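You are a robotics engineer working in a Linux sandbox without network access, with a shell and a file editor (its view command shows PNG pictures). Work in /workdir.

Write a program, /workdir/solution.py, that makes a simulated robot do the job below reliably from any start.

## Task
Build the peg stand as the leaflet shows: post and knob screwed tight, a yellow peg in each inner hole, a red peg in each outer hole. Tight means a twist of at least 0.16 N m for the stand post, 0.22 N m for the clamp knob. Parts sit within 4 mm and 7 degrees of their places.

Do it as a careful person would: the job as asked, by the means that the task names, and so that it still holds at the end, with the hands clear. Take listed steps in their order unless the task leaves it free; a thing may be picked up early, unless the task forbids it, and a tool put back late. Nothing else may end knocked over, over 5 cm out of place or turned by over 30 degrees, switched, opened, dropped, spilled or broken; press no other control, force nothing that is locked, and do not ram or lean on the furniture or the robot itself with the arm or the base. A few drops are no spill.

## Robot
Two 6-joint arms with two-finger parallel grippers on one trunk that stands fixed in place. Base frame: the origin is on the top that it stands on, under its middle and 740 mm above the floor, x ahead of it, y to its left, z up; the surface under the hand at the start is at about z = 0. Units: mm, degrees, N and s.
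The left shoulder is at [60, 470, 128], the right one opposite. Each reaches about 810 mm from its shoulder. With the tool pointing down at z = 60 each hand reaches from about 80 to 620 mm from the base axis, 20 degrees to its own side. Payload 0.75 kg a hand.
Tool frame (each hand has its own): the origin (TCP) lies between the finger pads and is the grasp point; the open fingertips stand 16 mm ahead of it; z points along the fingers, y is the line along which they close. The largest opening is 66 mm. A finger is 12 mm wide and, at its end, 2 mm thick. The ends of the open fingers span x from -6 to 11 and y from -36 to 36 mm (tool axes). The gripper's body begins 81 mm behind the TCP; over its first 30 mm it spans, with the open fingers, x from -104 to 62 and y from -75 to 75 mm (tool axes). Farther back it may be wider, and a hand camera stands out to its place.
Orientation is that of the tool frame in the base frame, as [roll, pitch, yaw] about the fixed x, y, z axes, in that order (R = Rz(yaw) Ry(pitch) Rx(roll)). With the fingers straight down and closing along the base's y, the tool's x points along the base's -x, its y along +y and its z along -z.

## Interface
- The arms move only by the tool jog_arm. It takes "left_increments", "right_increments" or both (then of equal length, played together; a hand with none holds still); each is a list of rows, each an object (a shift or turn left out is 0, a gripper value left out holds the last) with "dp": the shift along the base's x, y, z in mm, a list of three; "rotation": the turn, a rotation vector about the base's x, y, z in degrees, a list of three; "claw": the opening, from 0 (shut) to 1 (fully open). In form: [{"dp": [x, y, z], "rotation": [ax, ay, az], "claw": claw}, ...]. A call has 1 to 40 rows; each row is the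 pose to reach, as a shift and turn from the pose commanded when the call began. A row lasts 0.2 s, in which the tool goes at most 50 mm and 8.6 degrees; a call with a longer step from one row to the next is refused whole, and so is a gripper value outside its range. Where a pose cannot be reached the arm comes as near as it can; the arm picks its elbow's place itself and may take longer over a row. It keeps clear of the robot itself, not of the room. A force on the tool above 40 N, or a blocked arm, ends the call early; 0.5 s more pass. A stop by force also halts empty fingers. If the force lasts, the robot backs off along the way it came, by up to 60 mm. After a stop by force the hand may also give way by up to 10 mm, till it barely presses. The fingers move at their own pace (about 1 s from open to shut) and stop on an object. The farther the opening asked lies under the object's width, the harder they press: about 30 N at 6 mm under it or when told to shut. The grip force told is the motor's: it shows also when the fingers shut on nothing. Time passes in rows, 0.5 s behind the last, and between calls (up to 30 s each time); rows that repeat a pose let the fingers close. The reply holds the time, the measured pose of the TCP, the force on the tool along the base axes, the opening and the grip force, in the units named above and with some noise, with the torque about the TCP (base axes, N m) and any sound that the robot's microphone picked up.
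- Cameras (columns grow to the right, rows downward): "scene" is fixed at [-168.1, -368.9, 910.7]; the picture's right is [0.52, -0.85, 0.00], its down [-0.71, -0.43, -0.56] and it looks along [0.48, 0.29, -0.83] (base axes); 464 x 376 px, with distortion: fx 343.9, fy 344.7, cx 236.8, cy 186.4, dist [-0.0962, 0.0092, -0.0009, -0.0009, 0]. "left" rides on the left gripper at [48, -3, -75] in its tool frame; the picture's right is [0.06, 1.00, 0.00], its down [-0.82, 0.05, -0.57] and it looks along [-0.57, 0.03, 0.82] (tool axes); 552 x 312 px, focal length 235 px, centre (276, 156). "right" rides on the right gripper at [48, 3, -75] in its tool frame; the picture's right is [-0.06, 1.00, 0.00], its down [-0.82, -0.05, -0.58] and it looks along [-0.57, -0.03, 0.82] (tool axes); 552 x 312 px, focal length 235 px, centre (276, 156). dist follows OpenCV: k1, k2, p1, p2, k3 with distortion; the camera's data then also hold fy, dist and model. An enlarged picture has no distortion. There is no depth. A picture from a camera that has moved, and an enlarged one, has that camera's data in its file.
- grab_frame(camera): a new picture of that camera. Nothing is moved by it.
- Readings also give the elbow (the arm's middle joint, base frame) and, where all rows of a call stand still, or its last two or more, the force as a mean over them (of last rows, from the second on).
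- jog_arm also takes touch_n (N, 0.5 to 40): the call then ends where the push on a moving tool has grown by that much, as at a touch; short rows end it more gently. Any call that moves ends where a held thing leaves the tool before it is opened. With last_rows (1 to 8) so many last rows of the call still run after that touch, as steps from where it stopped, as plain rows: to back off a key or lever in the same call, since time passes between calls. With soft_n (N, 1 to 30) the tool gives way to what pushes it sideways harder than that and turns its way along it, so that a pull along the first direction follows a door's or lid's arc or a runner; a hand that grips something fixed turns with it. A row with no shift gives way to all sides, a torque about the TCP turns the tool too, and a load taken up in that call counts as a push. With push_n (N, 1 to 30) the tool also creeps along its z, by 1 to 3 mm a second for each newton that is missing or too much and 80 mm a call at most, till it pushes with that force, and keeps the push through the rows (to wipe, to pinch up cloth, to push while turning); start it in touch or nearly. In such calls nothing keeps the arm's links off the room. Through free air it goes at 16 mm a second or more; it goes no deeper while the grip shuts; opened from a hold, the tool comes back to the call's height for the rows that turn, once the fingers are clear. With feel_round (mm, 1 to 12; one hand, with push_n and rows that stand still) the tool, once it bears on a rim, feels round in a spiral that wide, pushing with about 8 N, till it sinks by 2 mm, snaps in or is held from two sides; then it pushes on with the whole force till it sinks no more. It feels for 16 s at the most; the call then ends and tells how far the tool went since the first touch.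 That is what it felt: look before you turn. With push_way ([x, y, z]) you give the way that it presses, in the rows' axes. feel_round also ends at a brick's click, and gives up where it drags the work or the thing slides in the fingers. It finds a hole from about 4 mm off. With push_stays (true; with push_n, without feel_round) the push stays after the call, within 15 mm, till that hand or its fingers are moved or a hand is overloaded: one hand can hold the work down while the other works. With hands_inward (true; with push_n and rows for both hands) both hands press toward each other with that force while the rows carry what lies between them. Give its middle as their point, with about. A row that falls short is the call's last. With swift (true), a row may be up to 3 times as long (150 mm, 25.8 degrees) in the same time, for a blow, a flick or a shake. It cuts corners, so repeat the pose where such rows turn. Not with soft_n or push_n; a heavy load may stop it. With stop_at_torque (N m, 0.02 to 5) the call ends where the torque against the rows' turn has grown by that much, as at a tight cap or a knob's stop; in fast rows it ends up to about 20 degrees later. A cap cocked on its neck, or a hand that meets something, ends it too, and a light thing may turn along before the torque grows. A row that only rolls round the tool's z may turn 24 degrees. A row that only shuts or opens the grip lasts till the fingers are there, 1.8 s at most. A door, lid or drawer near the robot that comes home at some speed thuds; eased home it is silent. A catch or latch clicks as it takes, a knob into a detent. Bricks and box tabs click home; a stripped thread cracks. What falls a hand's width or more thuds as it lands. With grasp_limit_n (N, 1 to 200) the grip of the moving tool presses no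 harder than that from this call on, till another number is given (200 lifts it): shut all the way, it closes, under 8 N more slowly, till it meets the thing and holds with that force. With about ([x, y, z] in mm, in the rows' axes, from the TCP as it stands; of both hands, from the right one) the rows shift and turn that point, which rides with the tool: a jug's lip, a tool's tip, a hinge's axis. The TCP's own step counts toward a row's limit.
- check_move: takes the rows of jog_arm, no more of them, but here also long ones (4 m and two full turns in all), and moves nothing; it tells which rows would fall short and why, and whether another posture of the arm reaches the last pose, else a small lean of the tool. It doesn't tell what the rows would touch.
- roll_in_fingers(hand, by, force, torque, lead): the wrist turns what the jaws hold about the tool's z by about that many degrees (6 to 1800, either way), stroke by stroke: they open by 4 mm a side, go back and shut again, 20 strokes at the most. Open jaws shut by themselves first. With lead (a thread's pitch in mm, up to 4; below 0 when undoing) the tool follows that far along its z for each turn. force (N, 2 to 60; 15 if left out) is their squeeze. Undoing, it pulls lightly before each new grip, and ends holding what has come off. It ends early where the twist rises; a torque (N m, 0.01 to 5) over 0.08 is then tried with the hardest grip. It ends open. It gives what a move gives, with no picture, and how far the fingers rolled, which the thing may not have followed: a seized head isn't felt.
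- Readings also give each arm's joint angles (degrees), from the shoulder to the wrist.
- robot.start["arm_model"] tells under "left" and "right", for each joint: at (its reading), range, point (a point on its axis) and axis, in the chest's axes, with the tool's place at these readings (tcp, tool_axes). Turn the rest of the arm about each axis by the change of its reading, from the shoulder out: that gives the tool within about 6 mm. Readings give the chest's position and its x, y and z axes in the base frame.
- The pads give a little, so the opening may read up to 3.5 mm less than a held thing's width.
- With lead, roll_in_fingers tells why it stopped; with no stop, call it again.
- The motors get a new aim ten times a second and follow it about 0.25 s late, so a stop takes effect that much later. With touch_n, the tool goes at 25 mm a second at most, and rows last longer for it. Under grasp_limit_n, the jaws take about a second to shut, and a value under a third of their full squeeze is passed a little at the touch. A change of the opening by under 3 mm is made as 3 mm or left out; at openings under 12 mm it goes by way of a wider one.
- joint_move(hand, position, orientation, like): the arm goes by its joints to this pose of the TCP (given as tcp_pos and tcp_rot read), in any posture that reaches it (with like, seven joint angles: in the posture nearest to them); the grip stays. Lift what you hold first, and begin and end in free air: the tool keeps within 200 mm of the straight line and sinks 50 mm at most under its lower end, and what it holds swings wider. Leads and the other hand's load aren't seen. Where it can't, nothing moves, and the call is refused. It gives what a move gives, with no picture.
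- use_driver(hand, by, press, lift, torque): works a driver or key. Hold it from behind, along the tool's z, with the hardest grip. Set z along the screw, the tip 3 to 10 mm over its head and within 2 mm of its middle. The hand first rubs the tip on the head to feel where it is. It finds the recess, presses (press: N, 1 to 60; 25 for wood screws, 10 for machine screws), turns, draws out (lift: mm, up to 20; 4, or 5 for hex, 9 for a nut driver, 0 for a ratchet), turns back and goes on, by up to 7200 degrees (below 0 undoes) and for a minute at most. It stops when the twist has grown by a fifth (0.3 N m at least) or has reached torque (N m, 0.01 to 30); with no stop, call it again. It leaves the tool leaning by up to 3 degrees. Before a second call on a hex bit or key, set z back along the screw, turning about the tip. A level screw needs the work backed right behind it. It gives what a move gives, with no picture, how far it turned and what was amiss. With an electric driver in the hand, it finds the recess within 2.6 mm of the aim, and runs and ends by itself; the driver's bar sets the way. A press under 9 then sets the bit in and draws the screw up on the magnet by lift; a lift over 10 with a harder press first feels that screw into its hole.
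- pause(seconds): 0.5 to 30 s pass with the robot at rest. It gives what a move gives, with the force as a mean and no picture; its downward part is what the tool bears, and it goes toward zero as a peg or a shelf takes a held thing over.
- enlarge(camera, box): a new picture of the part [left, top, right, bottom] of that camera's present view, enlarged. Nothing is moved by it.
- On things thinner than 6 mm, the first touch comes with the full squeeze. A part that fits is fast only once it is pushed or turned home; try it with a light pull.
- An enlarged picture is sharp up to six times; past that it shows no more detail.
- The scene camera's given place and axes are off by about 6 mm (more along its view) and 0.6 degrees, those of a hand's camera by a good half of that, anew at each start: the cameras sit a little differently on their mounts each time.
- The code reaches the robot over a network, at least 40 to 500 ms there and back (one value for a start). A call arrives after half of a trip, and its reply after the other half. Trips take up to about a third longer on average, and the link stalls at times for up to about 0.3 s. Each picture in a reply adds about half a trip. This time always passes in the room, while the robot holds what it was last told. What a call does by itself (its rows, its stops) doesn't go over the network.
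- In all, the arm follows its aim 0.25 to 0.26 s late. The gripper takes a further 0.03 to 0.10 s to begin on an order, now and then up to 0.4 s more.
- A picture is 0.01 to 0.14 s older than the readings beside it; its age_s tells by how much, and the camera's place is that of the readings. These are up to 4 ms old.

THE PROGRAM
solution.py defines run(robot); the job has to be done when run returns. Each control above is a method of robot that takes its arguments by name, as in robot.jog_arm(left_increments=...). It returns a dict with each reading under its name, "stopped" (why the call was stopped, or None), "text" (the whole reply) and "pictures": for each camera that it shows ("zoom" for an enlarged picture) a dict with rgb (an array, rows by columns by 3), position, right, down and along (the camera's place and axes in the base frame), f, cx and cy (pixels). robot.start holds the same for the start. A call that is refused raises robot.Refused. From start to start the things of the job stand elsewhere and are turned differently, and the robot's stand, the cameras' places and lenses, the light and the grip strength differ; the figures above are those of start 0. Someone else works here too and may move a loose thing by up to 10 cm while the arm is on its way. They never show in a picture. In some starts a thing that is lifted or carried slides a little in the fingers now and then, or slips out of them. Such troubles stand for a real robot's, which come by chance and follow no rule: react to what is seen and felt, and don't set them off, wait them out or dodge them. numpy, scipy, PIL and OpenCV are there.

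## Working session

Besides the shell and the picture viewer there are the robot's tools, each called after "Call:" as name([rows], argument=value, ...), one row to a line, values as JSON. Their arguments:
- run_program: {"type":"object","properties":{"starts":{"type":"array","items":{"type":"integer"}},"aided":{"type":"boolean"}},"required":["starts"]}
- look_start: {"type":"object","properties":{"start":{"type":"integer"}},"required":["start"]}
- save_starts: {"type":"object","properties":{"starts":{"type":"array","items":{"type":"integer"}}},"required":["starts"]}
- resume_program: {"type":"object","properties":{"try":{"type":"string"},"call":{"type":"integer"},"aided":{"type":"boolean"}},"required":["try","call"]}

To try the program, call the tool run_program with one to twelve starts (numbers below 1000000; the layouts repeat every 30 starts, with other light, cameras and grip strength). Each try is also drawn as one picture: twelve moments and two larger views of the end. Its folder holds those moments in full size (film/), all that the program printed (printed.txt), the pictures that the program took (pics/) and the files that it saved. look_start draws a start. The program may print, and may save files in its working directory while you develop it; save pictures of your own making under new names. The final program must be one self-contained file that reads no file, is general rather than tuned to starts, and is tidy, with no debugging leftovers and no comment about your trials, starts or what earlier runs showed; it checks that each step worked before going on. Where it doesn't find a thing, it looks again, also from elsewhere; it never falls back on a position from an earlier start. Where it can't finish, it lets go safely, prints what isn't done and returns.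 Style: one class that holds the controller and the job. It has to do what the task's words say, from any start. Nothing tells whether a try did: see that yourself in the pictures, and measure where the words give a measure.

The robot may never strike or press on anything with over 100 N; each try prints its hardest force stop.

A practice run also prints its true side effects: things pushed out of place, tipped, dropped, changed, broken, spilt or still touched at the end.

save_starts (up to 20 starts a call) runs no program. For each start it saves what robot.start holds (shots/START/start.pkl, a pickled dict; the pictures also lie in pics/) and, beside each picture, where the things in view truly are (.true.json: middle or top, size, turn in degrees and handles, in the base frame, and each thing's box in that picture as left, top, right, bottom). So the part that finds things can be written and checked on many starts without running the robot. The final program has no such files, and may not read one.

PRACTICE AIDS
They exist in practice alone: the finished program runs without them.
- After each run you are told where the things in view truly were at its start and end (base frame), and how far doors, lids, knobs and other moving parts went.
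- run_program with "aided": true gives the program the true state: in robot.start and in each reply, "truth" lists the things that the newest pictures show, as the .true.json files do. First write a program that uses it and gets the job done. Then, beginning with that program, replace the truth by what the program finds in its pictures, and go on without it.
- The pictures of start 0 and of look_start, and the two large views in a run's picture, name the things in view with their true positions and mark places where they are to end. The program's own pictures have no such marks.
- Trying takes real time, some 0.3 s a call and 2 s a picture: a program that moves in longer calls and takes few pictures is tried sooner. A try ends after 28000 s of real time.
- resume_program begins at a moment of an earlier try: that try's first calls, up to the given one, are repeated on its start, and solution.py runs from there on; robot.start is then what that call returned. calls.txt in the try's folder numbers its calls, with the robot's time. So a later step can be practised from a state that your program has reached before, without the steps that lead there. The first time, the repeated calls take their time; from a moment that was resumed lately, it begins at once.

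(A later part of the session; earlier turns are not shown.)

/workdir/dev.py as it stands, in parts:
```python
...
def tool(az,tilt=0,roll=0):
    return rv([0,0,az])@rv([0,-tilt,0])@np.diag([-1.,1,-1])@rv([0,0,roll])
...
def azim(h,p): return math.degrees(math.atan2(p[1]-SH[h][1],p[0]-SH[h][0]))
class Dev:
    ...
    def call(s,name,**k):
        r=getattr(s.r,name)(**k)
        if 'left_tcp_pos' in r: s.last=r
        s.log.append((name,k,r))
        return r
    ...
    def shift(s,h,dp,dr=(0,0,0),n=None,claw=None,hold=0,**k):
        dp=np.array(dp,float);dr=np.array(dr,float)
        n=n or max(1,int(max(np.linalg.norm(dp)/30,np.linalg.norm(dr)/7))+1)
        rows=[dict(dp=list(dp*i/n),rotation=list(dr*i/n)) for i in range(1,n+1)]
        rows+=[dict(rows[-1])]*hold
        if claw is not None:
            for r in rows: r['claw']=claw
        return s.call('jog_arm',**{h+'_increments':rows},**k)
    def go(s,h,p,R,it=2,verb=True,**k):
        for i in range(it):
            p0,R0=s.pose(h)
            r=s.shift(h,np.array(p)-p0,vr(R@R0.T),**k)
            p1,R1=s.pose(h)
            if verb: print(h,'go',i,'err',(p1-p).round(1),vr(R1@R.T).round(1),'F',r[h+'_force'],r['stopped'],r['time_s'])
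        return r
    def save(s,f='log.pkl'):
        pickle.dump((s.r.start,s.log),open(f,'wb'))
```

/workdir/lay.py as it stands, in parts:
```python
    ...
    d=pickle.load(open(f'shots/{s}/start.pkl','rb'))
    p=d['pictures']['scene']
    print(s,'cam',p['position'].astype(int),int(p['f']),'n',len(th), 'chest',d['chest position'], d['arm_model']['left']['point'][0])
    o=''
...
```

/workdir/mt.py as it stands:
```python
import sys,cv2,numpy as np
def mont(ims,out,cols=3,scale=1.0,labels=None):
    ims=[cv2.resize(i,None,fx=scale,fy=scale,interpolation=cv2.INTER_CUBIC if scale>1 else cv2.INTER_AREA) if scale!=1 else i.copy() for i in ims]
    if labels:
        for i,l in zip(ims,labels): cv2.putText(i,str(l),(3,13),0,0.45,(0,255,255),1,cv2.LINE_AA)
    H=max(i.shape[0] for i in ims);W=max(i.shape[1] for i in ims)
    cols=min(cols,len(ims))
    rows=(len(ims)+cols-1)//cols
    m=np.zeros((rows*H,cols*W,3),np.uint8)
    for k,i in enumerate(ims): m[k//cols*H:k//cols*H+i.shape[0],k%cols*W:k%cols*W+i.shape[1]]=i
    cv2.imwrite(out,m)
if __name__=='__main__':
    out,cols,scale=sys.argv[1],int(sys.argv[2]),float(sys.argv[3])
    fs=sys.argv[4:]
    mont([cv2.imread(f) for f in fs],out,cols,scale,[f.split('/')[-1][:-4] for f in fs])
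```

View /workdir/v/a.png

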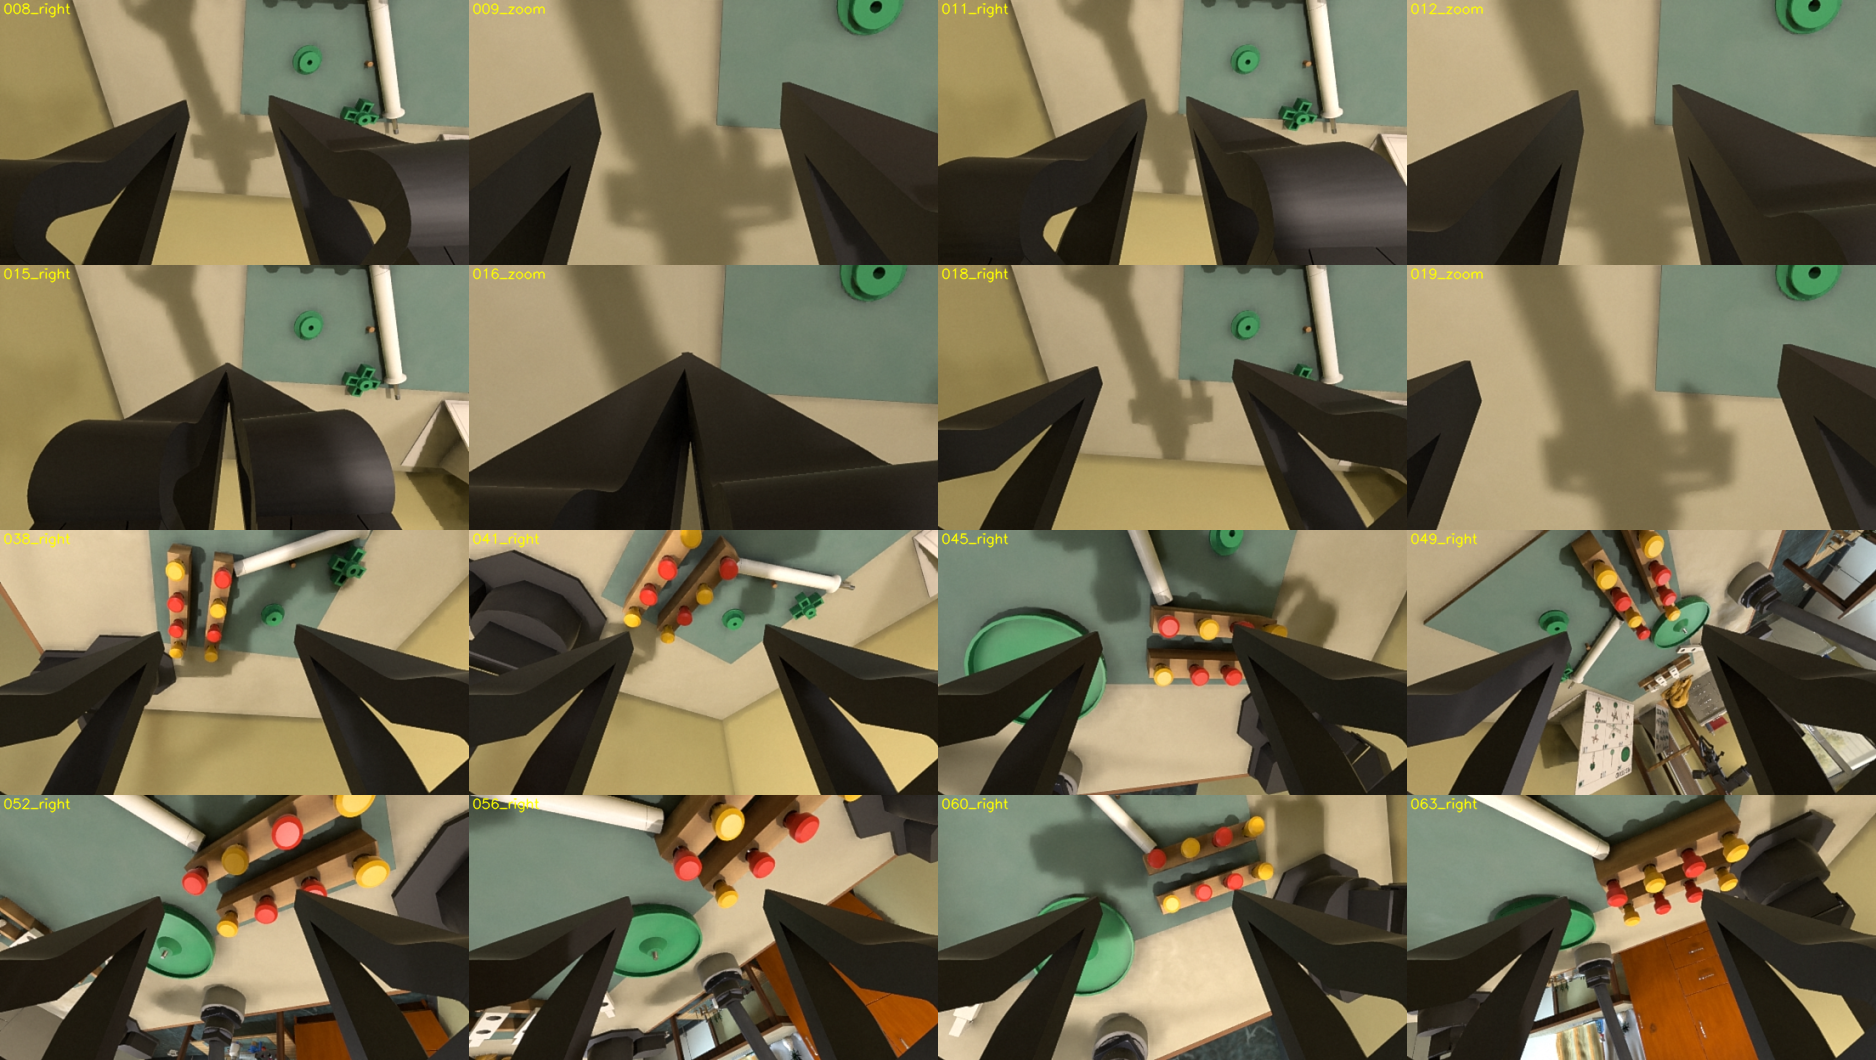

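```bash
mkdir -p /workdir/src; cd /workdir/src; cat > a_geo.py <<'E'
import itertools
import math
from types import SimpleNamespace as Record

import cv2
import numpy as np
from scipy import ndimage
from scipy.spatial import ConvexHull, cKDTree
from scipy.spatial.transform import Rotation

X, Y, Z = np.eye(3)
DEG = math.pi / 180


# ---------------------------------------------------------------- rigid motions (mm, radians)

def unit(v):
    v = np.asarray(v, float)
    return v / (np.linalg.norm(v, axis=-1, keepdims=True) + 1e-12)


def norm(v):
    return float(np.linalg.norm(v))


def turn(vector):
    return cv2.Rodrigues(np.asarray(vector, float))[0]


def turn_vector(R):
    return Rotation.from_matrix(R[:3, :3]).as_rotvec()


def pose(p=(0, 0, 0), R=None):
    T = np.eye(4)
    T[:3, 3] = p
    if R is not None:
        T[:3, :3] = R
    return T


def spin(axis, angle, through=(0, 0, 0)):
    R = turn(np.asarray(axis, float) * angle)
    return pose(through - R @ through, R)


def inverse(T):
    return pose(-T[:3, :3].T @ T[:3, 3], T[:3, :3].T)


def carry(T, points):
    return np.asarray(points, float) @ T[:3, :3].T + T[:3, 3]


def shifted(T, by):
    return pose(T[:3, 3] + by, T[:3, :3])


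def nudge(delta):
    return pose(delta[:3], turn(delta[3:]))


def cross_matrix(v):
    return np.array([[0, -v[2], v[1]], [v[2], 0, -v[0]], [-v[1], v[0], 0]])


def adjoint(T):
    A = np.zeros((6, 6))
    A[:3, :3] = A[3:, 3:] = T[:3, :3]
    A[:3, 3:] = cross_matrix(T[:3, 3]) @ T[:3, :3]
    return A


def angle_between(a, b):
    return math.acos(np.clip(unit(a) @ unit(b), -1, 1))


def shortest_turn(a, b):
    axis = np.cross(a, b)
    if norm(axis) < 1e-9:
        axis = np.cross(a, X if abs(unit(a)[0]) < 0.9 else Y)
    return turn(unit(axis) * angle_between(a, b))


def bearing(v):
    return math.atan2(v[1], v[0])


def wrap(angle, period=2 * math.pi):
    return (angle + period / 2) % period - period / 2


def spread(mm, degrees):
    """Standard deviations of a pose: three shifts, then three turns."""
    return np.r_[np.broadcast_to(mm, 3), np.broadcast_to(degrees, 3) * DEG].astype(float)
E
cat > b_shape.py <<'E'


# ---------------------------------------------------------------- solid models

def block(x0, x1, y0, y1, z0, z1):
    return np.array(list(itertools.product((x0, x1), (y0, y1), (z0, z1))), float)


def ring(radius, z, count, centre=(0, 0)):
    a = np.arange(count) * 2 * math.pi / count
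    return np.c_[centre[0] + radius * np.cos(a), centre[1] + radius * np.sin(a), np.full(count, float(z))]


def faces(corners):
    """The planes n.p + d <= 0 that bound the convex hull of these points."""
    planes = ConvexHull(corners).equations
    return planes[np.unique(planes.round(4), axis=0, return_index=True)[1]]


def stack_faces(solids):
    planes = [faces(s) for s in solids]
    most = max(map(len, planes))
    return np.array([np.vstack([p, np.repeat(p[:1], most - len(p), 0)]) for p in planes], np.float32)


def clearance(planes, points):
    """How far each point lies outside the nearest solid (a lower bound; negative inside)."""
    points = np.asarray(points, np.float32)
    return (planes[..., :3] @ points.T + planes[..., 3:]).max(1).min(0)


def ray_entry(planes, eye, points, shrink=0.0):
    """Where the rays from eye (0) through points (1) first enter a solid; inf where they miss."""
    slope = planes[..., :3] @ np.asarray(points - eye, np.float32).T
    slope[slope == 0] = 1e-9
    t = -(planes[..., :3] @ np.asarray(eye, np.float32) + planes[..., 3] + np.float32(shrink))[..., None] / slope
    enter = np.where(slope < 0, t, -np.inf).max(1)
    leave = np.where(slope > 0, t, np.inf).min(1)
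    return np.where((enter < leave) & (leave > 0), enter, np.inf).min(0)


def block_edges(blocks, pockets):
    """Points and directions along the real creases of a union of blocks less pockets."""
    solid = stack_faces(blocks)
    hollow = stack_faces(pockets) if pockets else None
    points, ways = [], []
    for corners in blocks + pockets:
        for i, j in itertools.combinations(range(8), 2):
            if i ^ j not in (1, 2, 4):
                continue
            a, b = corners[i], corners[j]
            count = max(2, int(norm(b - a)))
            p = a + np.outer((np.arange(count) + 0.5) / count, b - a)
            u, v = (unit(corners[i ^ bit] - a) for bit in (1, 2, 4) if bit != i ^ j)
            filled = 0
            for su, sv in itertools.product((-0.05, 0.05), repeat=2):
                probe = p + su * u + sv * v
                inside = clearance(solid, probe) < 0
                filled = filled + (inside if hollow is None else inside & (clearance(hollow, probe) > 0))
            points.append(p[filled % 2 == 1])
            ways.append(np.tile(unit(b - a), (len(points[-1]), 1)))
    return points, ways


def shape(tint, profile=(), blocks=(), pockets=(), circles=()):
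    """A part as blocks, a turned profile of (radius, z) about its z axis, and marked circles."""
    blocks, pockets = list(blocks), list(pockets)
    drums = [(a, b) for a, b in zip(profile, profile[1:]) if b[1] > a[1]]
    points, ways = block_edges(blocks, pockets) if blocks else ([], [])
    for radius, z, *centre in [*profile, *circles]:
        centre = np.array(centre or (0, 0))
        points.append(ring(radius, z, max(12, int(6.3 * radius)), centre))
        ways.append(unit(np.cross(Z, points[-1] - [*centre, z])))
    solids = blocks + [np.vstack([ring(*a, 20), ring(*b, 20)]) for a, b in drums]
    corners = np.vstack(solids)
    return Record(tint=np.array(tint, np.float32), drums=drums, points=np.vstack(points), ways=np.vstack(ways),
                  planes=stack_faces(solids), corners=corners,
                  middle=(corners.min(0) + corners.max(0)) / 2, radius=norm(np.ptp(corners, axis=0)) / 2)
E
cat > c_vision.py <<'E'


# ---------------------------------------------------------------- pictures and edges

def make_view(picture):
    R = np.c_[picture["right"], picture["down"], picture["along"]].astype(float)
    u, _, vt = np.linalg.svd(R)
    rgb = cv2.GaussianBlur(np.asarray(picture["rgb"], np.float32), (0, 0), 0.8)
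    return Record(rgb=rgb, f=float(picture["f"]), centre=np.array([picture["cx"], picture["cy"]]) - 0.5,
                  size=np.array(rgb.shape[1::-1]), told=pose(picture["position"], u @ vt))


def project(view, points):
    """Pixels of points given in the camera's frame."""
    return points[..., :2] / np.maximum(points[..., 2:], 1e-3) * view.f + view.centre


def sight_lines(view, pixels):
    pixels = np.asarray(pixels, float)
    return np.concatenate([(pixels - view.centre) / view.f, np.ones(pixels.shape[:-1] + (1,))], -1)


def sample(image, pixels):
    flat = np.asarray(pixels, np.float32).reshape(len(pixels), -1, 2)
    values = cv2.remap(image, flat, None, cv2.INTER_LINEAR, borderMode=cv2.BORDER_REPLICATE)
    return values.reshape(pixels.shape[:-1] + image.shape[2:])


def contour_lines(model, eye):
    """Points and directions along the lines where the turned surfaces curve out of sight."""
    points, ways = [], []
    off_axis = math.hypot(eye[0], eye[1])
    for (r0, z0), (r1, z1) in model.drums:
        radius = r0 + (r1 - r0) * (eye[2] - z0) / (z1 - z0)
        if abs(radius) >= off_axis:
            continue
        for side in (-1, 1):
            a = bearing(eye) + side * math.acos(radius / off_axis)
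            p0, p1 = (np.array([r * math.cos(a), r * math.sin(a), z]) for r, z in ((r0, z0), (r1, z1)))
            count = max(1, int(norm(p1 - p0)))
            points.append(p0 + np.outer((np.arange(count) + 0.5) / count, p1 - p0))
            ways.append(np.tile(unit(p1 - p0), (count, 1)))
    return points, ways


def visible_edges(view, model, T, screens=(), most=260):
    """The edge points of a model at T (in the camera's frame) that no (planes, pose) of screens hides."""
    eye = inverse(T)[:3, 3]
    points, ways = contour_lines(model, eye)
    points, ways = np.vstack([model.points, *points]), np.vstack([model.ways, *ways])
    seen = carry(T, points)
    pixels = project(view, seen)
    along = project(view, seen + 0.1 * ways @ T[:3, :3].T) - pixels
    stretch = np.linalg.norm(along, axis=1) * 10
    keep = (seen[:, 2] > 15) & (pixels > 3).all(1) & (pixels < view.size - 4).all(1)
    keep &= stretch > 0.15 * view.f / np.maximum(seen[:, 2], 1)
    length = np.cumsum(np.where(keep, stretch, 0))
    keep &= np.diff(length // max(2.5, length[-1] / (2 * most)), prepend=0) > 0
    index = np.flatnonzero(keep)
    if len(index):
        index = index[ray_entry(model.planes, eye, points[index], 0.25) > 1]
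    normals = unit(along[index][:, ::-1] * [1, -1])
    whole = len(index)
    for planes, S in screens:
        if len(index):
            to_screen = inverse(S)
            free = ray_entry(planes, to_screen[:3, 3], carry(to_screen, seen[index]), -0.6) > 1 - 2.0 / seen[index, 2]
            index, normals = index[free], normals[free]
    if len(index) < 6:
        return None
    scale = view.f / seen[index, 2]
    aside = normals * np.maximum(1.5, 0.6 * scale)[:, None]
    covered = [np.isfinite(ray_entry(model.planes, eye, carry(inverse(T), sight_lines(view, pixels[index] + s * aside))))
               for s in (-1, 1)]
    normals[covered[1] & ~covered[0]] *= -1
    return Record(points=points[index], pixels=pixels[index], normals=normals, outer=covered[0] != covered[1],
                  scale=scale, share=len(index) / whole, tint=model.tint)


def edge_strength(edges, step, level):
    """How much a colour step across each edge point looks like the part's edge (0 to 1)."""
    change = step / (level + 25)
    grey = change.mean(-1, keepdims=True)
    size = np.sqrt(grey[..., 0] ** 2 + 2 * ((change - grey) ** 2).sum(-1))
    shape_ = (-1,) + (1,) * (size.ndim - 1)
    wrong_way = edges.outer.reshape(shape_) & (change @ edges.tint > 0.15 * size)
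    return size, size ** 2 / (size ** 2 + 0.05 ** 2) * np.where(wrong_way, 0.25, 1.0)


def trace_edges(view, edges, reach, slide=(0, 0)):
    """Looks across each edge point for up to three colour steps within reach (pixels)."""
    offsets = np.arange(-reach - 3, reach + 4)
    tangents = edges.normals[:, ::-1] * [1, -1]
    base = edges.pixels + slide
    grid = (base[:, None, None] + offsets[:, None, None] * edges.normals[:, None, None]
            + np.array([-1.5, 0, 1.5])[:, None] * tangents[:, None, None])
    line = sample(view.rgb, grid).mean(2)
    step = line[:, 2:] - line[:, :-2]
    size, strength = edge_strength(edges, step, ndimage.uniform_filter1d(line, 7, axis=1)[:, 1:-1])
    raw = np.linalg.norm(step, axis=-1)
    left, mid, right = raw[:, :-2], raw[:, 1:-1], raw[:, 2:]
    place = offsets[2:-2] + np.clip(0.5 * (left - right) / np.minimum(left - 2 * mid + right, -1e-6), -0.6, 0.6)
    strength = np.where((mid >= left) & (mid > right), strength[:, 1:-1], 0)
    best = np.argsort(-strength * (1 + size[:, 1:-1]) / (1 + (place / reach) ** 2), axis=1)[:, :3]
    edges.found = (base * edges.normals).sum(1)[:, None] + np.take_along_axis(place, best, 1)
    edges.weight = np.take_along_axis(strength, best, 1)


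def best_slide(view, edge_sets, covariance):
    """The shift in the picture, within its likely range, at which the edges fit best."""
    reach = np.clip(3 * np.sqrt(np.diag(covariance)), 3, 70)
    stride = max(1.0, reach.max() / 20)
    shifts = np.stack(np.meshgrid(*(np.arange(-r, r + 0.1, stride) for r in reach)), -1).reshape(-1, 2)
    soft = cv2.GaussianBlur(view.rgb, (0, 0), 0.6 * stride + 0.4)
    score, count = 0, 0
    for edges in edge_sets:
        every = slice(None, None, 1 + len(edges.pixels) * len(edge_sets) // 160)
        few = Record(outer=edges.outer[every], tint=edges.tint)
        grid = edges.pixels[every, None] + shifts
        aside = edges.normals[every, None] * (0.7 * stride + 0.8)
        beyond, within = sample(soft, grid + aside), sample(soft, grid - aside)
        size = edge_strength(few, beyond - within, (beyond + within) / 2)
        gain = size[1] * size[0] / (size[0] + 0.12) * np.where(few.outer, 1.0, 0.6)[:, None]
        score, count = score + gain.sum(0), count + len(gain)
    distance = np.einsum("ni,ij,nj->n", shifts, np.linalg.inv(covariance + np.eye(2)), shifts)
    return shifts[np.argmax(score / count * np.exp(-distance / 60))]


def edge_equations(view, edges, T, blur):
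    """Normal equations for a small motion of the part in the camera's frame, and the share of edges that fit."""
    seen = carry(T, edges.points)
    miss = edges.found - (project(view, seen) * edges.normals).sum(1)[:, None]
    width = np.hypot(blur, 0.2 * edges.scale)
    odds = edges.weight * np.exp(-0.5 * (miss / width[:, None]) ** 2)
    trust = odds.sum(1) / (odds.sum(1) + 0.12)
    miss = (odds * miss).sum(1) / (odds.sum(1) + 1e-9)
    push = np.c_[edges.normals, -(edges.normals * seen[:, :2]).sum(1) / seen[:, 2]] * (view.f / seen[:, 2:])
    rows = np.c_[push, np.cross(seen, push)]
    weight = trust * min(1.0, 40 / len(miss)) / ((0.5 * blur) ** 2 + (0.12 * edges.scale) ** 2)
    edges.trust, edges.miss = trust, miss
    return (rows.T * weight) @ rows, rows.T @ (weight * miss), float(trust.mean())
E
cd /workdir; cat > lib.py <<'E'
import glob,pickle,json,sys,os,time
for _f in sorted(glob.glob('/workdir/src/[a-e]_*.py')): exec(compile(open(_f).read(),_f,'exec'))
from mt import mont
def draw(view,edges,im=None,col=None,k=1):
    if im is None: im=cv2.resize(np.clip(view.rgb,0,255).astype(np.uint8)[...,::-1],None,fx=k,fy=k,interpolation=cv2.INTER_CUBIC).copy()
    if edges is None: return im
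    tr=getattr(edges,'trust',np.ones(len(edges.pixels)))
    for p,t in zip(edges.pixels,tr):
        c=col or ((255,0,255) if t>0.5 else (0,0,255))
        cv2.circle(im,tuple((((p+0.5)*k-0.5)*8).round().astype(int)),6,c,-1,cv2.LINE_AA,3)
    return im
E
cat > geom.py <<'E'
from lib import *
GREEN,WHITE,RED,YELLOW=(-1,1,0),(0.2,0.3,0.5),(1,-1,0),(0.5,0.5,-1)
G0=dict(
 foot=dict(R=85,Ri=81,h=22,fl=12,c0=24,c1=12,ch=28,sr=4,H=40),
 post=dict(r=11.5,l0=12,l1=198,rc=16,l2=204,l3=206,pr=4,H=246),
 hub=dict(r=11,H=34,w=8,L=29,h=23,pw=5.5,p0=12.5,p1=26,b=4.5),
 knob=dict(R=23,f=4,r=15.5,H=20,b=4),
 arm=dict(L=133,n=36,w=13.5,t=12,nw=8,t0=2,t1=14,tw=5,H=30,h0=58,h1=116,hr=9),
 peg=dict(r0=5,z0=5,r=8,z1=50,z2=62,R=12.5,z3=73,rt=10,H=76))
def build(n,g):
    g=Record(**g)
    if n=='foot':
        s=shape(GREEN,[(g.R,0),(g.R,g.fl),(g.c0,g.fl),(g.c1,g.ch),(g.sr,g.ch),(g.sr,g.H)],circles=[(g.R,g.h),(g.Ri,g.h)])
        return s
    if n=='post': return shape(WHITE,[(g.r,0),(g.r,g.l1),(g.rc,g.l2),(g.rc,g.l3),(g.pr,g.l3),(g.pr,g.H)])
    if n=='hub':
        R=spin(Z,math.pi/2)
        pk=[carry(np.linalg.matrix_power(R,k),block(g.p0,g.p1,-g.pw,g.pw,5,g.h+1)) for k in range(4)]
        return shape(GREEN,[(g.r,g.h-0.3),(g.r,g.H)],[block(-g.L,g.L,-g.w,g.w,0,g.h),block(-g.w,g.w,-g.L,g.L,0,g.h)],pk,circles=[(g.b,g.H)])
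    if n=='knob': return shape(GREEN,[(g.R,0),(g.R,g.f),(g.r,g.f),(g.r,g.H)],circles=[(g.b,g.H),(g.b,0)])
    if n=='arm': return shape(WHITE,blocks=[block(g.n,g.L,-g.w,g.w,-g.t,0),block(0,g.n,-g.nw,g.nw,-g.t,0),block(g.t0,g.t1,-g.tw,g.tw,-g.H,-g.t)],circles=[(g.hr,z,x,0) for z in (0,-g.t) for x in (g.h0,g.h1)])
    if n in('red','yellow','peg'): return shape(RED if n=='red' else YELLOW,[(g.r0,0),(g.r,g.z0),(g.r,g.z1),(g.R,g.z2),(g.R,g.z3),(g.rt,g.H)])
def fit1(view,model,T,sig=spread(10,4),screens=(),slide=True):
    """single view fit; T = part in camera frame"""
    T0=T.copy(); d=np.zeros(6); P=np.diag(sig**2)
    for it,(reach,blurs) in enumerate([(10,(5,3.5,2.5)),(6,(2.5,1.8,1.3)),(4,(1.2,1,1)),(3,(0.9,0.9))]):
        T=T0@nudge(d); e=visible_edges(view,model,T,screens)
        if e is None: return T,0,None
        sl=np.zeros(2)
        if it==0 and slide:
            sl=best_slide(view,[e],np.eye(2)*(sig[:3].max()*e.scale.mean())**2)
            c=carry(T,model.middle); T0=shifted(T0,np.r_[sl*c[2]/view.f,0]); T=T0@nudge(d); e=visible_edges(view,model,T,screens)
            if e is None: return T,0,None
        trace_edges(view,e,reach)
        for b in blurs:
            T=T0@nudge(d); H,g,q=edge_equations(view,e,T,b); A=adjoint(T); H=A.T@H@A; g=A.T@g
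            d=np.linalg.solve(np.linalg.inv(P)+H,g+H@d)
    T=T0@nudge(d); e.pixels=project(view,carry(T,e.points))
    return T,q,e
if __name__=='__main__':
    st,log=pickle.load(open('runs/004_start0/log.pkl','rb'))
    pics=[list(st['pictures'].values())[0]]
    zs=[r['pictures']['zoom'] for n,k,r in log if n=='enlarge']
    M={n:build(n,G0[n]) for n in G0}; M['red']=build('red',G0['peg'])
    def up(p,yaw,z=8): return pose([p[0],p[1],z],turn(Z*yaw*DEG))
    post=pose([412,-165,22],shortest_turn(Z,[math.cos(-22*DEG),math.sin(-22*DEG)*0.55,0.02]))@pose([0,0,-123])
    jobs=[(0,'knob',up([381,-296],0)),(1,'hub',up([485,-194],166)),(2,'hub',up([485,-194],166)),(3,'hub',up([485,-194],166)),(3,'post',post),(4,'post',post),(4,'peg',up([270,-254],0)),(6,'foot',up([201,-35],0)),(7,'arm',pose([311,236,42],turn(Z*-96*DEG))@pose([-66.5,0,0]))]
    ims=[]
    for i,n,W in jobs:
        v=make_view(zs[i]); t=time.time()
        T,q,e=fit1(v,M[n],inverse(v.told)@W)
        print(n,round(q,2),(v.told@T)[:3,3].round(1),W[:3,3].round(1),round(time.time()-t,2))
        ims.append(draw(v,e))
    mont(ims,'v/a.png',3,1.15)
E
python geom.py
```

```text
knob 0.83 [ 383.7 -285.4   17.6] [ 381. -296.    8.] 0.04
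hub 0.79 [ 491.2 -178.9   10.9] [ 485. -194.    8.] 0.03
hub 0.79 [ 480.  -179.5   13. ] [ 485. -194.    8.] 0.02
hub 0.81 [ 490.5 -165.8   13.6] [ 485. -194.    8.] 0.03
post 0.41 [ 285.  -108.    19.7] [ 292.  -138.3   19.4] 0.03
post 0.22 [ 279.8 -157.6   -1.3] [ 292.  -138.3   19.4] 0.02
peg 0.41 [ 302.2 -228.6   29. ] [ 270. -254.    8.] 0.02
foot 0.76 [190.6  -3.   13.8] [201. -35.   8.] 0.03
arm 0.55 [326.9 294.5  41.9] [318.  302.1  42. ] 0.03
```

View /workdir/v/a.png

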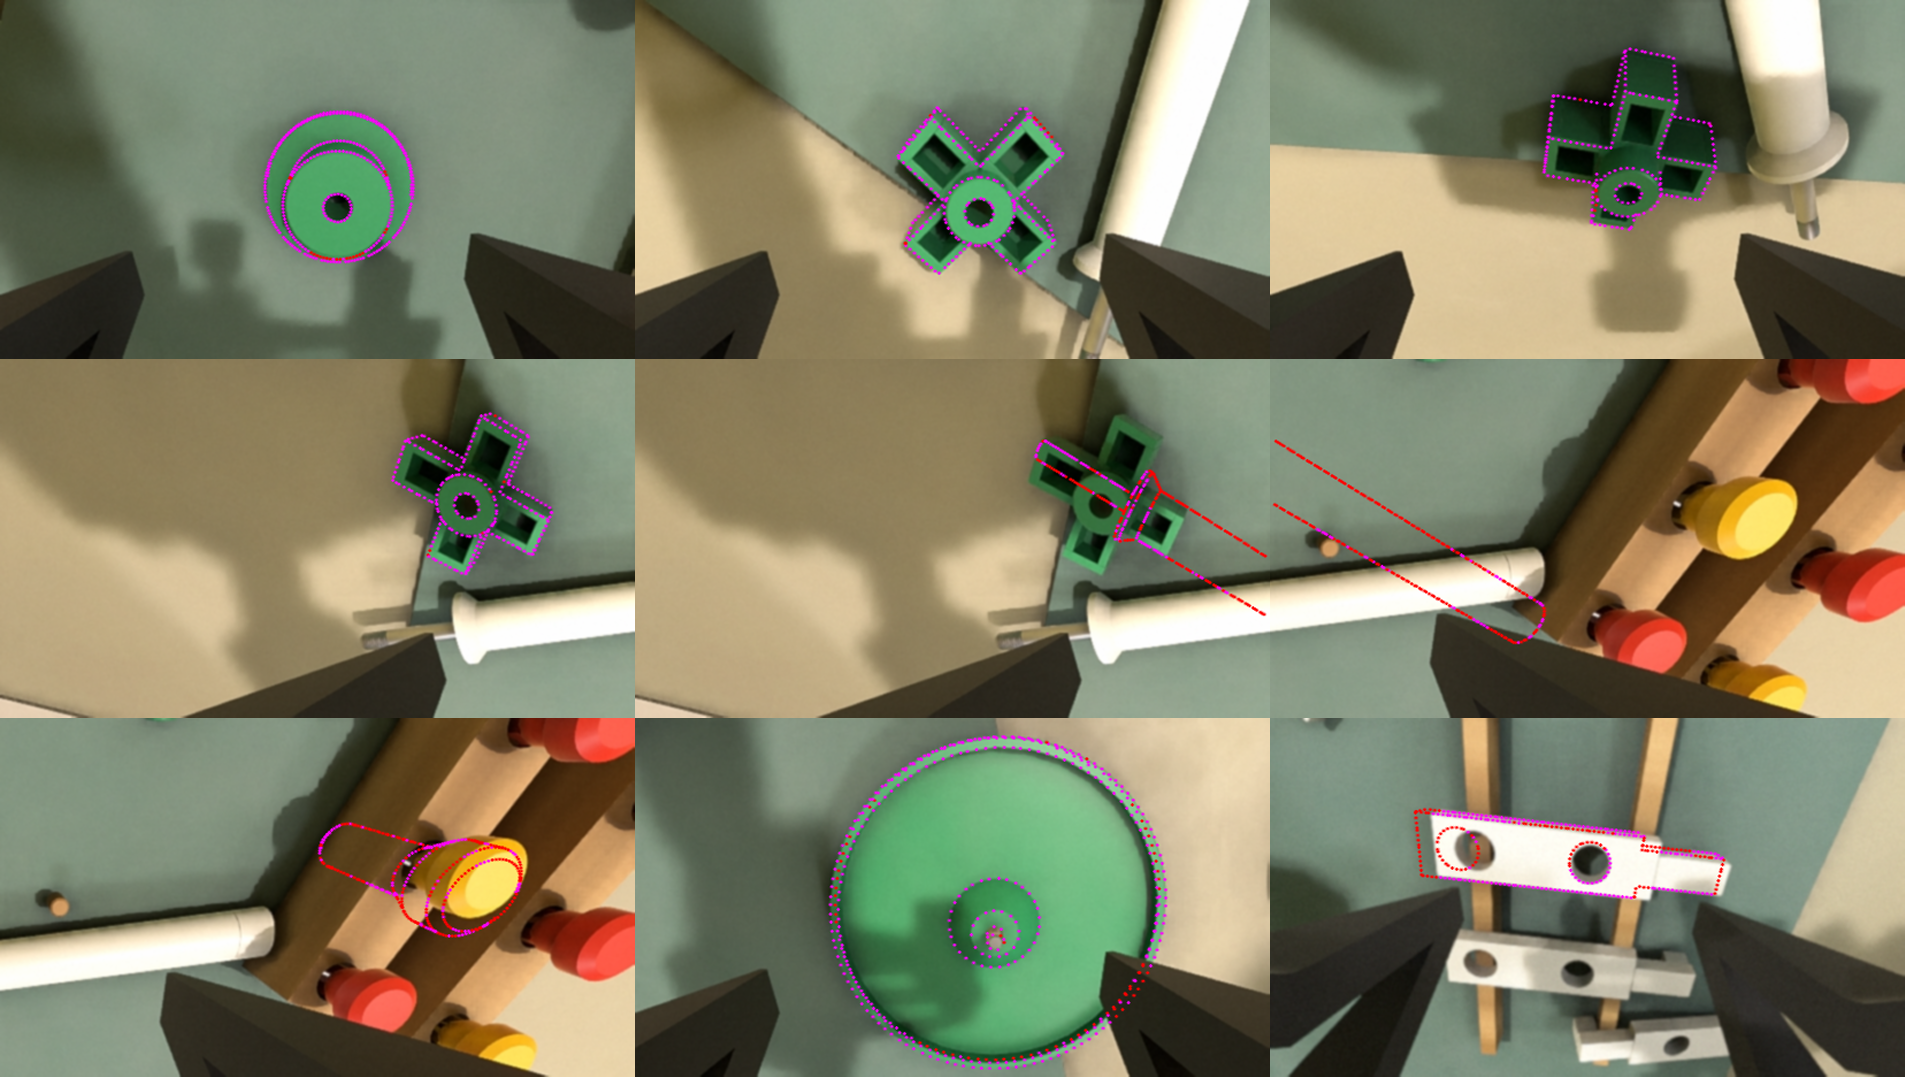

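```bash
cd /workdir; cat > solution.py <<'E'
import sys; sys.path.insert(0,'/workdir')
from dev import *
def run(robot):
    d=Dev(robot)
    tr=robot.start['truth']
    def P(n): return np.array([t['centre'] for t in tr if n in t['name']])
    sc=robot.start['pictures']['scene']
    def px(p):
        v=np.array(p)-sc['position']; x=np.array([v@sc['right'],v@sc['down']])/(v@sc['along']); x=x*(1+sc['dist'][0]*(x@x)); return x*sc['f']+[sc['cx'],sc['cy']]
    def jm(h,p,R):
        try: d.call('joint_move',hand=h,position=list(p),orientation=list(Rot.from_matrix(R).as_euler('xyz',degrees=True))); return True
        except robot.Refused as e: print('refused',h,p); return False
    def look(h,p,az,tilt,dist,box=(126,0,426,170)):
        R=tool(az,tilt); ray=R@np.array([-0.3,0,0.954])
        tcp=np.array(p)-ray*dist-R@np.array([48,0,-75])
        p0,R0=d.pose(h)
        if p0[2]<200: d.shift(h,[0,0,200-p0[2]])
        if not jm(h,[tcp[0],tcp[1],max(200,tcp[2])],R): return
        d.go(h,tcp,R,it=1,verb=False); d.call('pause',seconds=0.5)
        d.call('enlarge',camera=h,box=list(box))
    for p in [P('foot')[0],P('hanging')[0],P('post')[0],P('hub')[0],P('knob')[0],*P('peg arm')]:
        u=px(p); w=39 if np.linalg.norm(p-P('post')[0])>1 else 60
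        d.call('enlarge',camera='scene',box=[int(max(0,u[0]-w)),int(u[1]-w*.82),int(u[0]+w),int(u[1]+w*.82)])
    for t in tr:
        if t['name']=='peg arm':
            for side in (90,-90):
                az=(t['yaw']+side+180)%360-180
                if abs((az-azim('left',t['centre'])+180)%360-180)<110: look('left',t['centre'],az,28,230)
            look('left',t['centre'],azim('left',t['centre']),-12,230)
    d.shift('left',[0,0,150]); jm('left',[300,470,300],tool(0))
    for n in ('knob','hub','foot','post'):
        c=P(n)[0]; az=azim('right',c)
        for da,tl in ((-40,28),(0,-10),(35,20)):
            look('right',c,az+da,tl,{'foot':270,'post':330}.get(n,220),box=(126,0,426,170) if n in('foot','post') else (166,20,386,145))
    d.save()
E
```

```text
(no output)
```

Call:
run_program(starts=[13,4], aided=true)

```text
start 13: the program ran to its end; ended at 92 s after 100 calls; force stops 0; side effects: none; picture: runs/006_start13/film.png
truly, at the start (base frame, mm): weighted foot middle [285.0, -38.0, 28.0], turned 75.0 degrees; arm hub middle [446.0, -16.0, 25.0], turned 14.0 degrees; peg arm middle [140.0, 253.0, 15.0], turned -90.0 degrees; yellow hanging peg middle [231.0, -196.0, 46.0], turned -88.0 degrees; red hanging peg middle [234.0, -296.0, 46.0], turned -88.0 degrees; peg arm middle [277.0, 121.0, 15.0], turned 1.0 degrees; yellow hanging peg middle [297.0, -244.0, 46.0], turned -88.0 degrees; red hanging peg middle [233.0, -246.0, 46.0], turned -88.0 degrees; peg arm middle [463.0, 286.0, 15.0], turned 129.0 degrees; yellow hanging peg middle [301.0, -344.0, 46.0], turned -88.0 degrees; red hanging peg middle [296.0, -194.0, 46.0], turned -88.0 degrees; peg arm middle [351.0, 289.0, 26.0], turned -55.0 degrees; yellow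 hanging peg middle [236.0, -346.0, 46.0], turned -88.0 degrees; red hanging peg middle [299.0, -294.0, 46.0], turned -88.0 degrees; stand post middle [460.0, -101.0, 21.0], turned -75.0 degrees; clamp knob middle [413.0, -270.0, 18.0], turned -88.0 degrees
truly, at the end (base frame, mm): weighted foot middle [285.0, -38.0, 28.0], turned 75.0 degrees; arm hub middle [446.0, -16.0, 25.0], turned 14.0 degrees; peg arm middle [140.0, 253.0, 15.0], turned -90.0 degrees; yellow hanging peg middle [231.0, -196.0, 46.0], turned -88.0 degrees; red hanging peg middle [234.0, -296.0, 46.0], turned -88.0 degrees; peg arm middle [277.0, 121.0, 15.0], turned 1.0 degrees; yellow hanging peg middle [297.0, -244.0, 46.0], turned -88.0 degrees; red hanging peg middle [233.0, -246.0, 46.0], turned -88.0 degrees; peg arm middle [463.0, 286.0, 15.0], turned 129.0 degrees; yellow hanging peg middle [301.0, -344.0, 46.0], turned -88.0 degrees; red hanging peg middle [296.0, -194.0, 46.0], turned -88.0 degrees; peg arm middle [351.0, 289.0, 26.0], turned -55.0 degrees; yellow hanging peg middle [236.0, -346.0, 46.0], turned -88.0 degrees; red hanging peg middle [299.0, -294.0, 46.0], turned -88.0 degrees; stand post middle [460.0, -101.0, 21.0], turned -75.0 degrees; clamp knob middle [413.0, -270.0, 18.0], turned -88.0 degrees
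refused right [np.float64(449.68899457861517), np.float64(-11.66113072877905), 200]
refused right [np.float64(453.69291965340443), np.float64(-106.81828161973439), np.float64(266.0326523884012)]

start 4: the program ran to its end; ended at 94 s after 101 calls; force stops 0; side effects: none; picture: runs/006_start4/film.png
truly, at the start (base frame, mm): weighted foot middle [250.0, 10.0, 28.0], turned -13.0 degrees; arm hub middle [385.0, -78.0, 25.0], turned -171.0 degrees; peg arm middle [206.0, 201.0, 21.0], turned -163.0 degrees; yellow hanging peg middle [200.0, -200.0, 46.0], turned -99.0 degrees; red hanging peg middle [183.0, -299.0, 46.0], turned -99.0 degrees; peg arm middle [249.0, 310.0, 11.0], turned -154.0 degrees; yellow hanging peg middle [256.0, -260.0, 46.0], turned -99.0 degrees; red hanging peg middle [192.0, -250.0, 46.0], turned -99.0 degrees; peg arm middle [381.0, 217.0, 27.0], turned -99.0 degrees; yellow hanging peg middle [239.0, -359.0, 46.0], turned -99.0 degrees; red hanging peg middle [264.0, -211.0, 46.0], turned -99.0 degrees; peg arm middle [494.0, 261.0, 25.0], turned -155.0 degrees; yellow hanging peg middle [175.0, -348.0, 46.0], turned -99.0 degrees; red hanging peg middle [248.0, -310.0, 46.0], turned -99.0 degrees; stand post middle [320.0, -213.0, 22.0], turned -179.0 degrees; clamp knob middle [364.0, -309.0, 18.0], turned -99.0 degrees
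truly, at the end (base frame, mm): weighted foot middle [250.0, 10.0, 28.0], turned -13.0 degrees; arm hub middle [385.0, -78.0, 25.0], turned -171.0 degrees; peg arm middle [206.0, 201.0, 21.0], turned -163.0 degrees; yellow hanging peg middle [200.0, -200.0, 46.0], turned -99.0 degrees; red hanging peg middle [183.0, -299.0, 46.0], turned -99.0 degrees; peg arm middle [249.0, 310.0, 11.0], turned -154.0 degrees; yellow hanging peg middle [256.0, -260.0, 46.0], turned -99.0 degrees; red hanging peg middle [192.0, -250.0, 46.0], turned -99.0 degrees; peg arm middle [381.0, 217.0, 27.0], turned -99.0 degrees; yellow hanging peg middle [239.0, -359.0, 46.0], turned -99.0 degrees; red hanging peg middle [264.0, -211.0, 46.0], turned -99.0 degrees; peg arm middle [494.0, 261.0, 25.0], turned -155.0 degrees; yellow hanging peg middle [175.0, -348.0, 46.0], turned -99.0 degrees; red hanging peg middle [248.0, -310.0, 46.0], turned -99.0 degrees; stand post middle [320.0, -213.0, 22.0], turned -179.0 degrees; clamp knob middle [364.0, -309.0, 18.0], turned -99.0 degrees
refused right [np.float64(388.6349186945112), np.float64(-73.61572883615874), 200]
refused right [np.float64(249.70777999315888), np.float64(9.261759982717113), np.float64(213.53658940797766)]
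```

```bash
cd /workdir; ls runs/006_start13/pics/*zoom.png | wc -l; python mt.py v/a.png 5 0.7 runs/006_start13/pics/*zoom.png; python mt.py v/b.png 4 0.85 $(ls runs/006_start4/pics/*zoom.png | sed -n '1,12p')
```

```text
27
```

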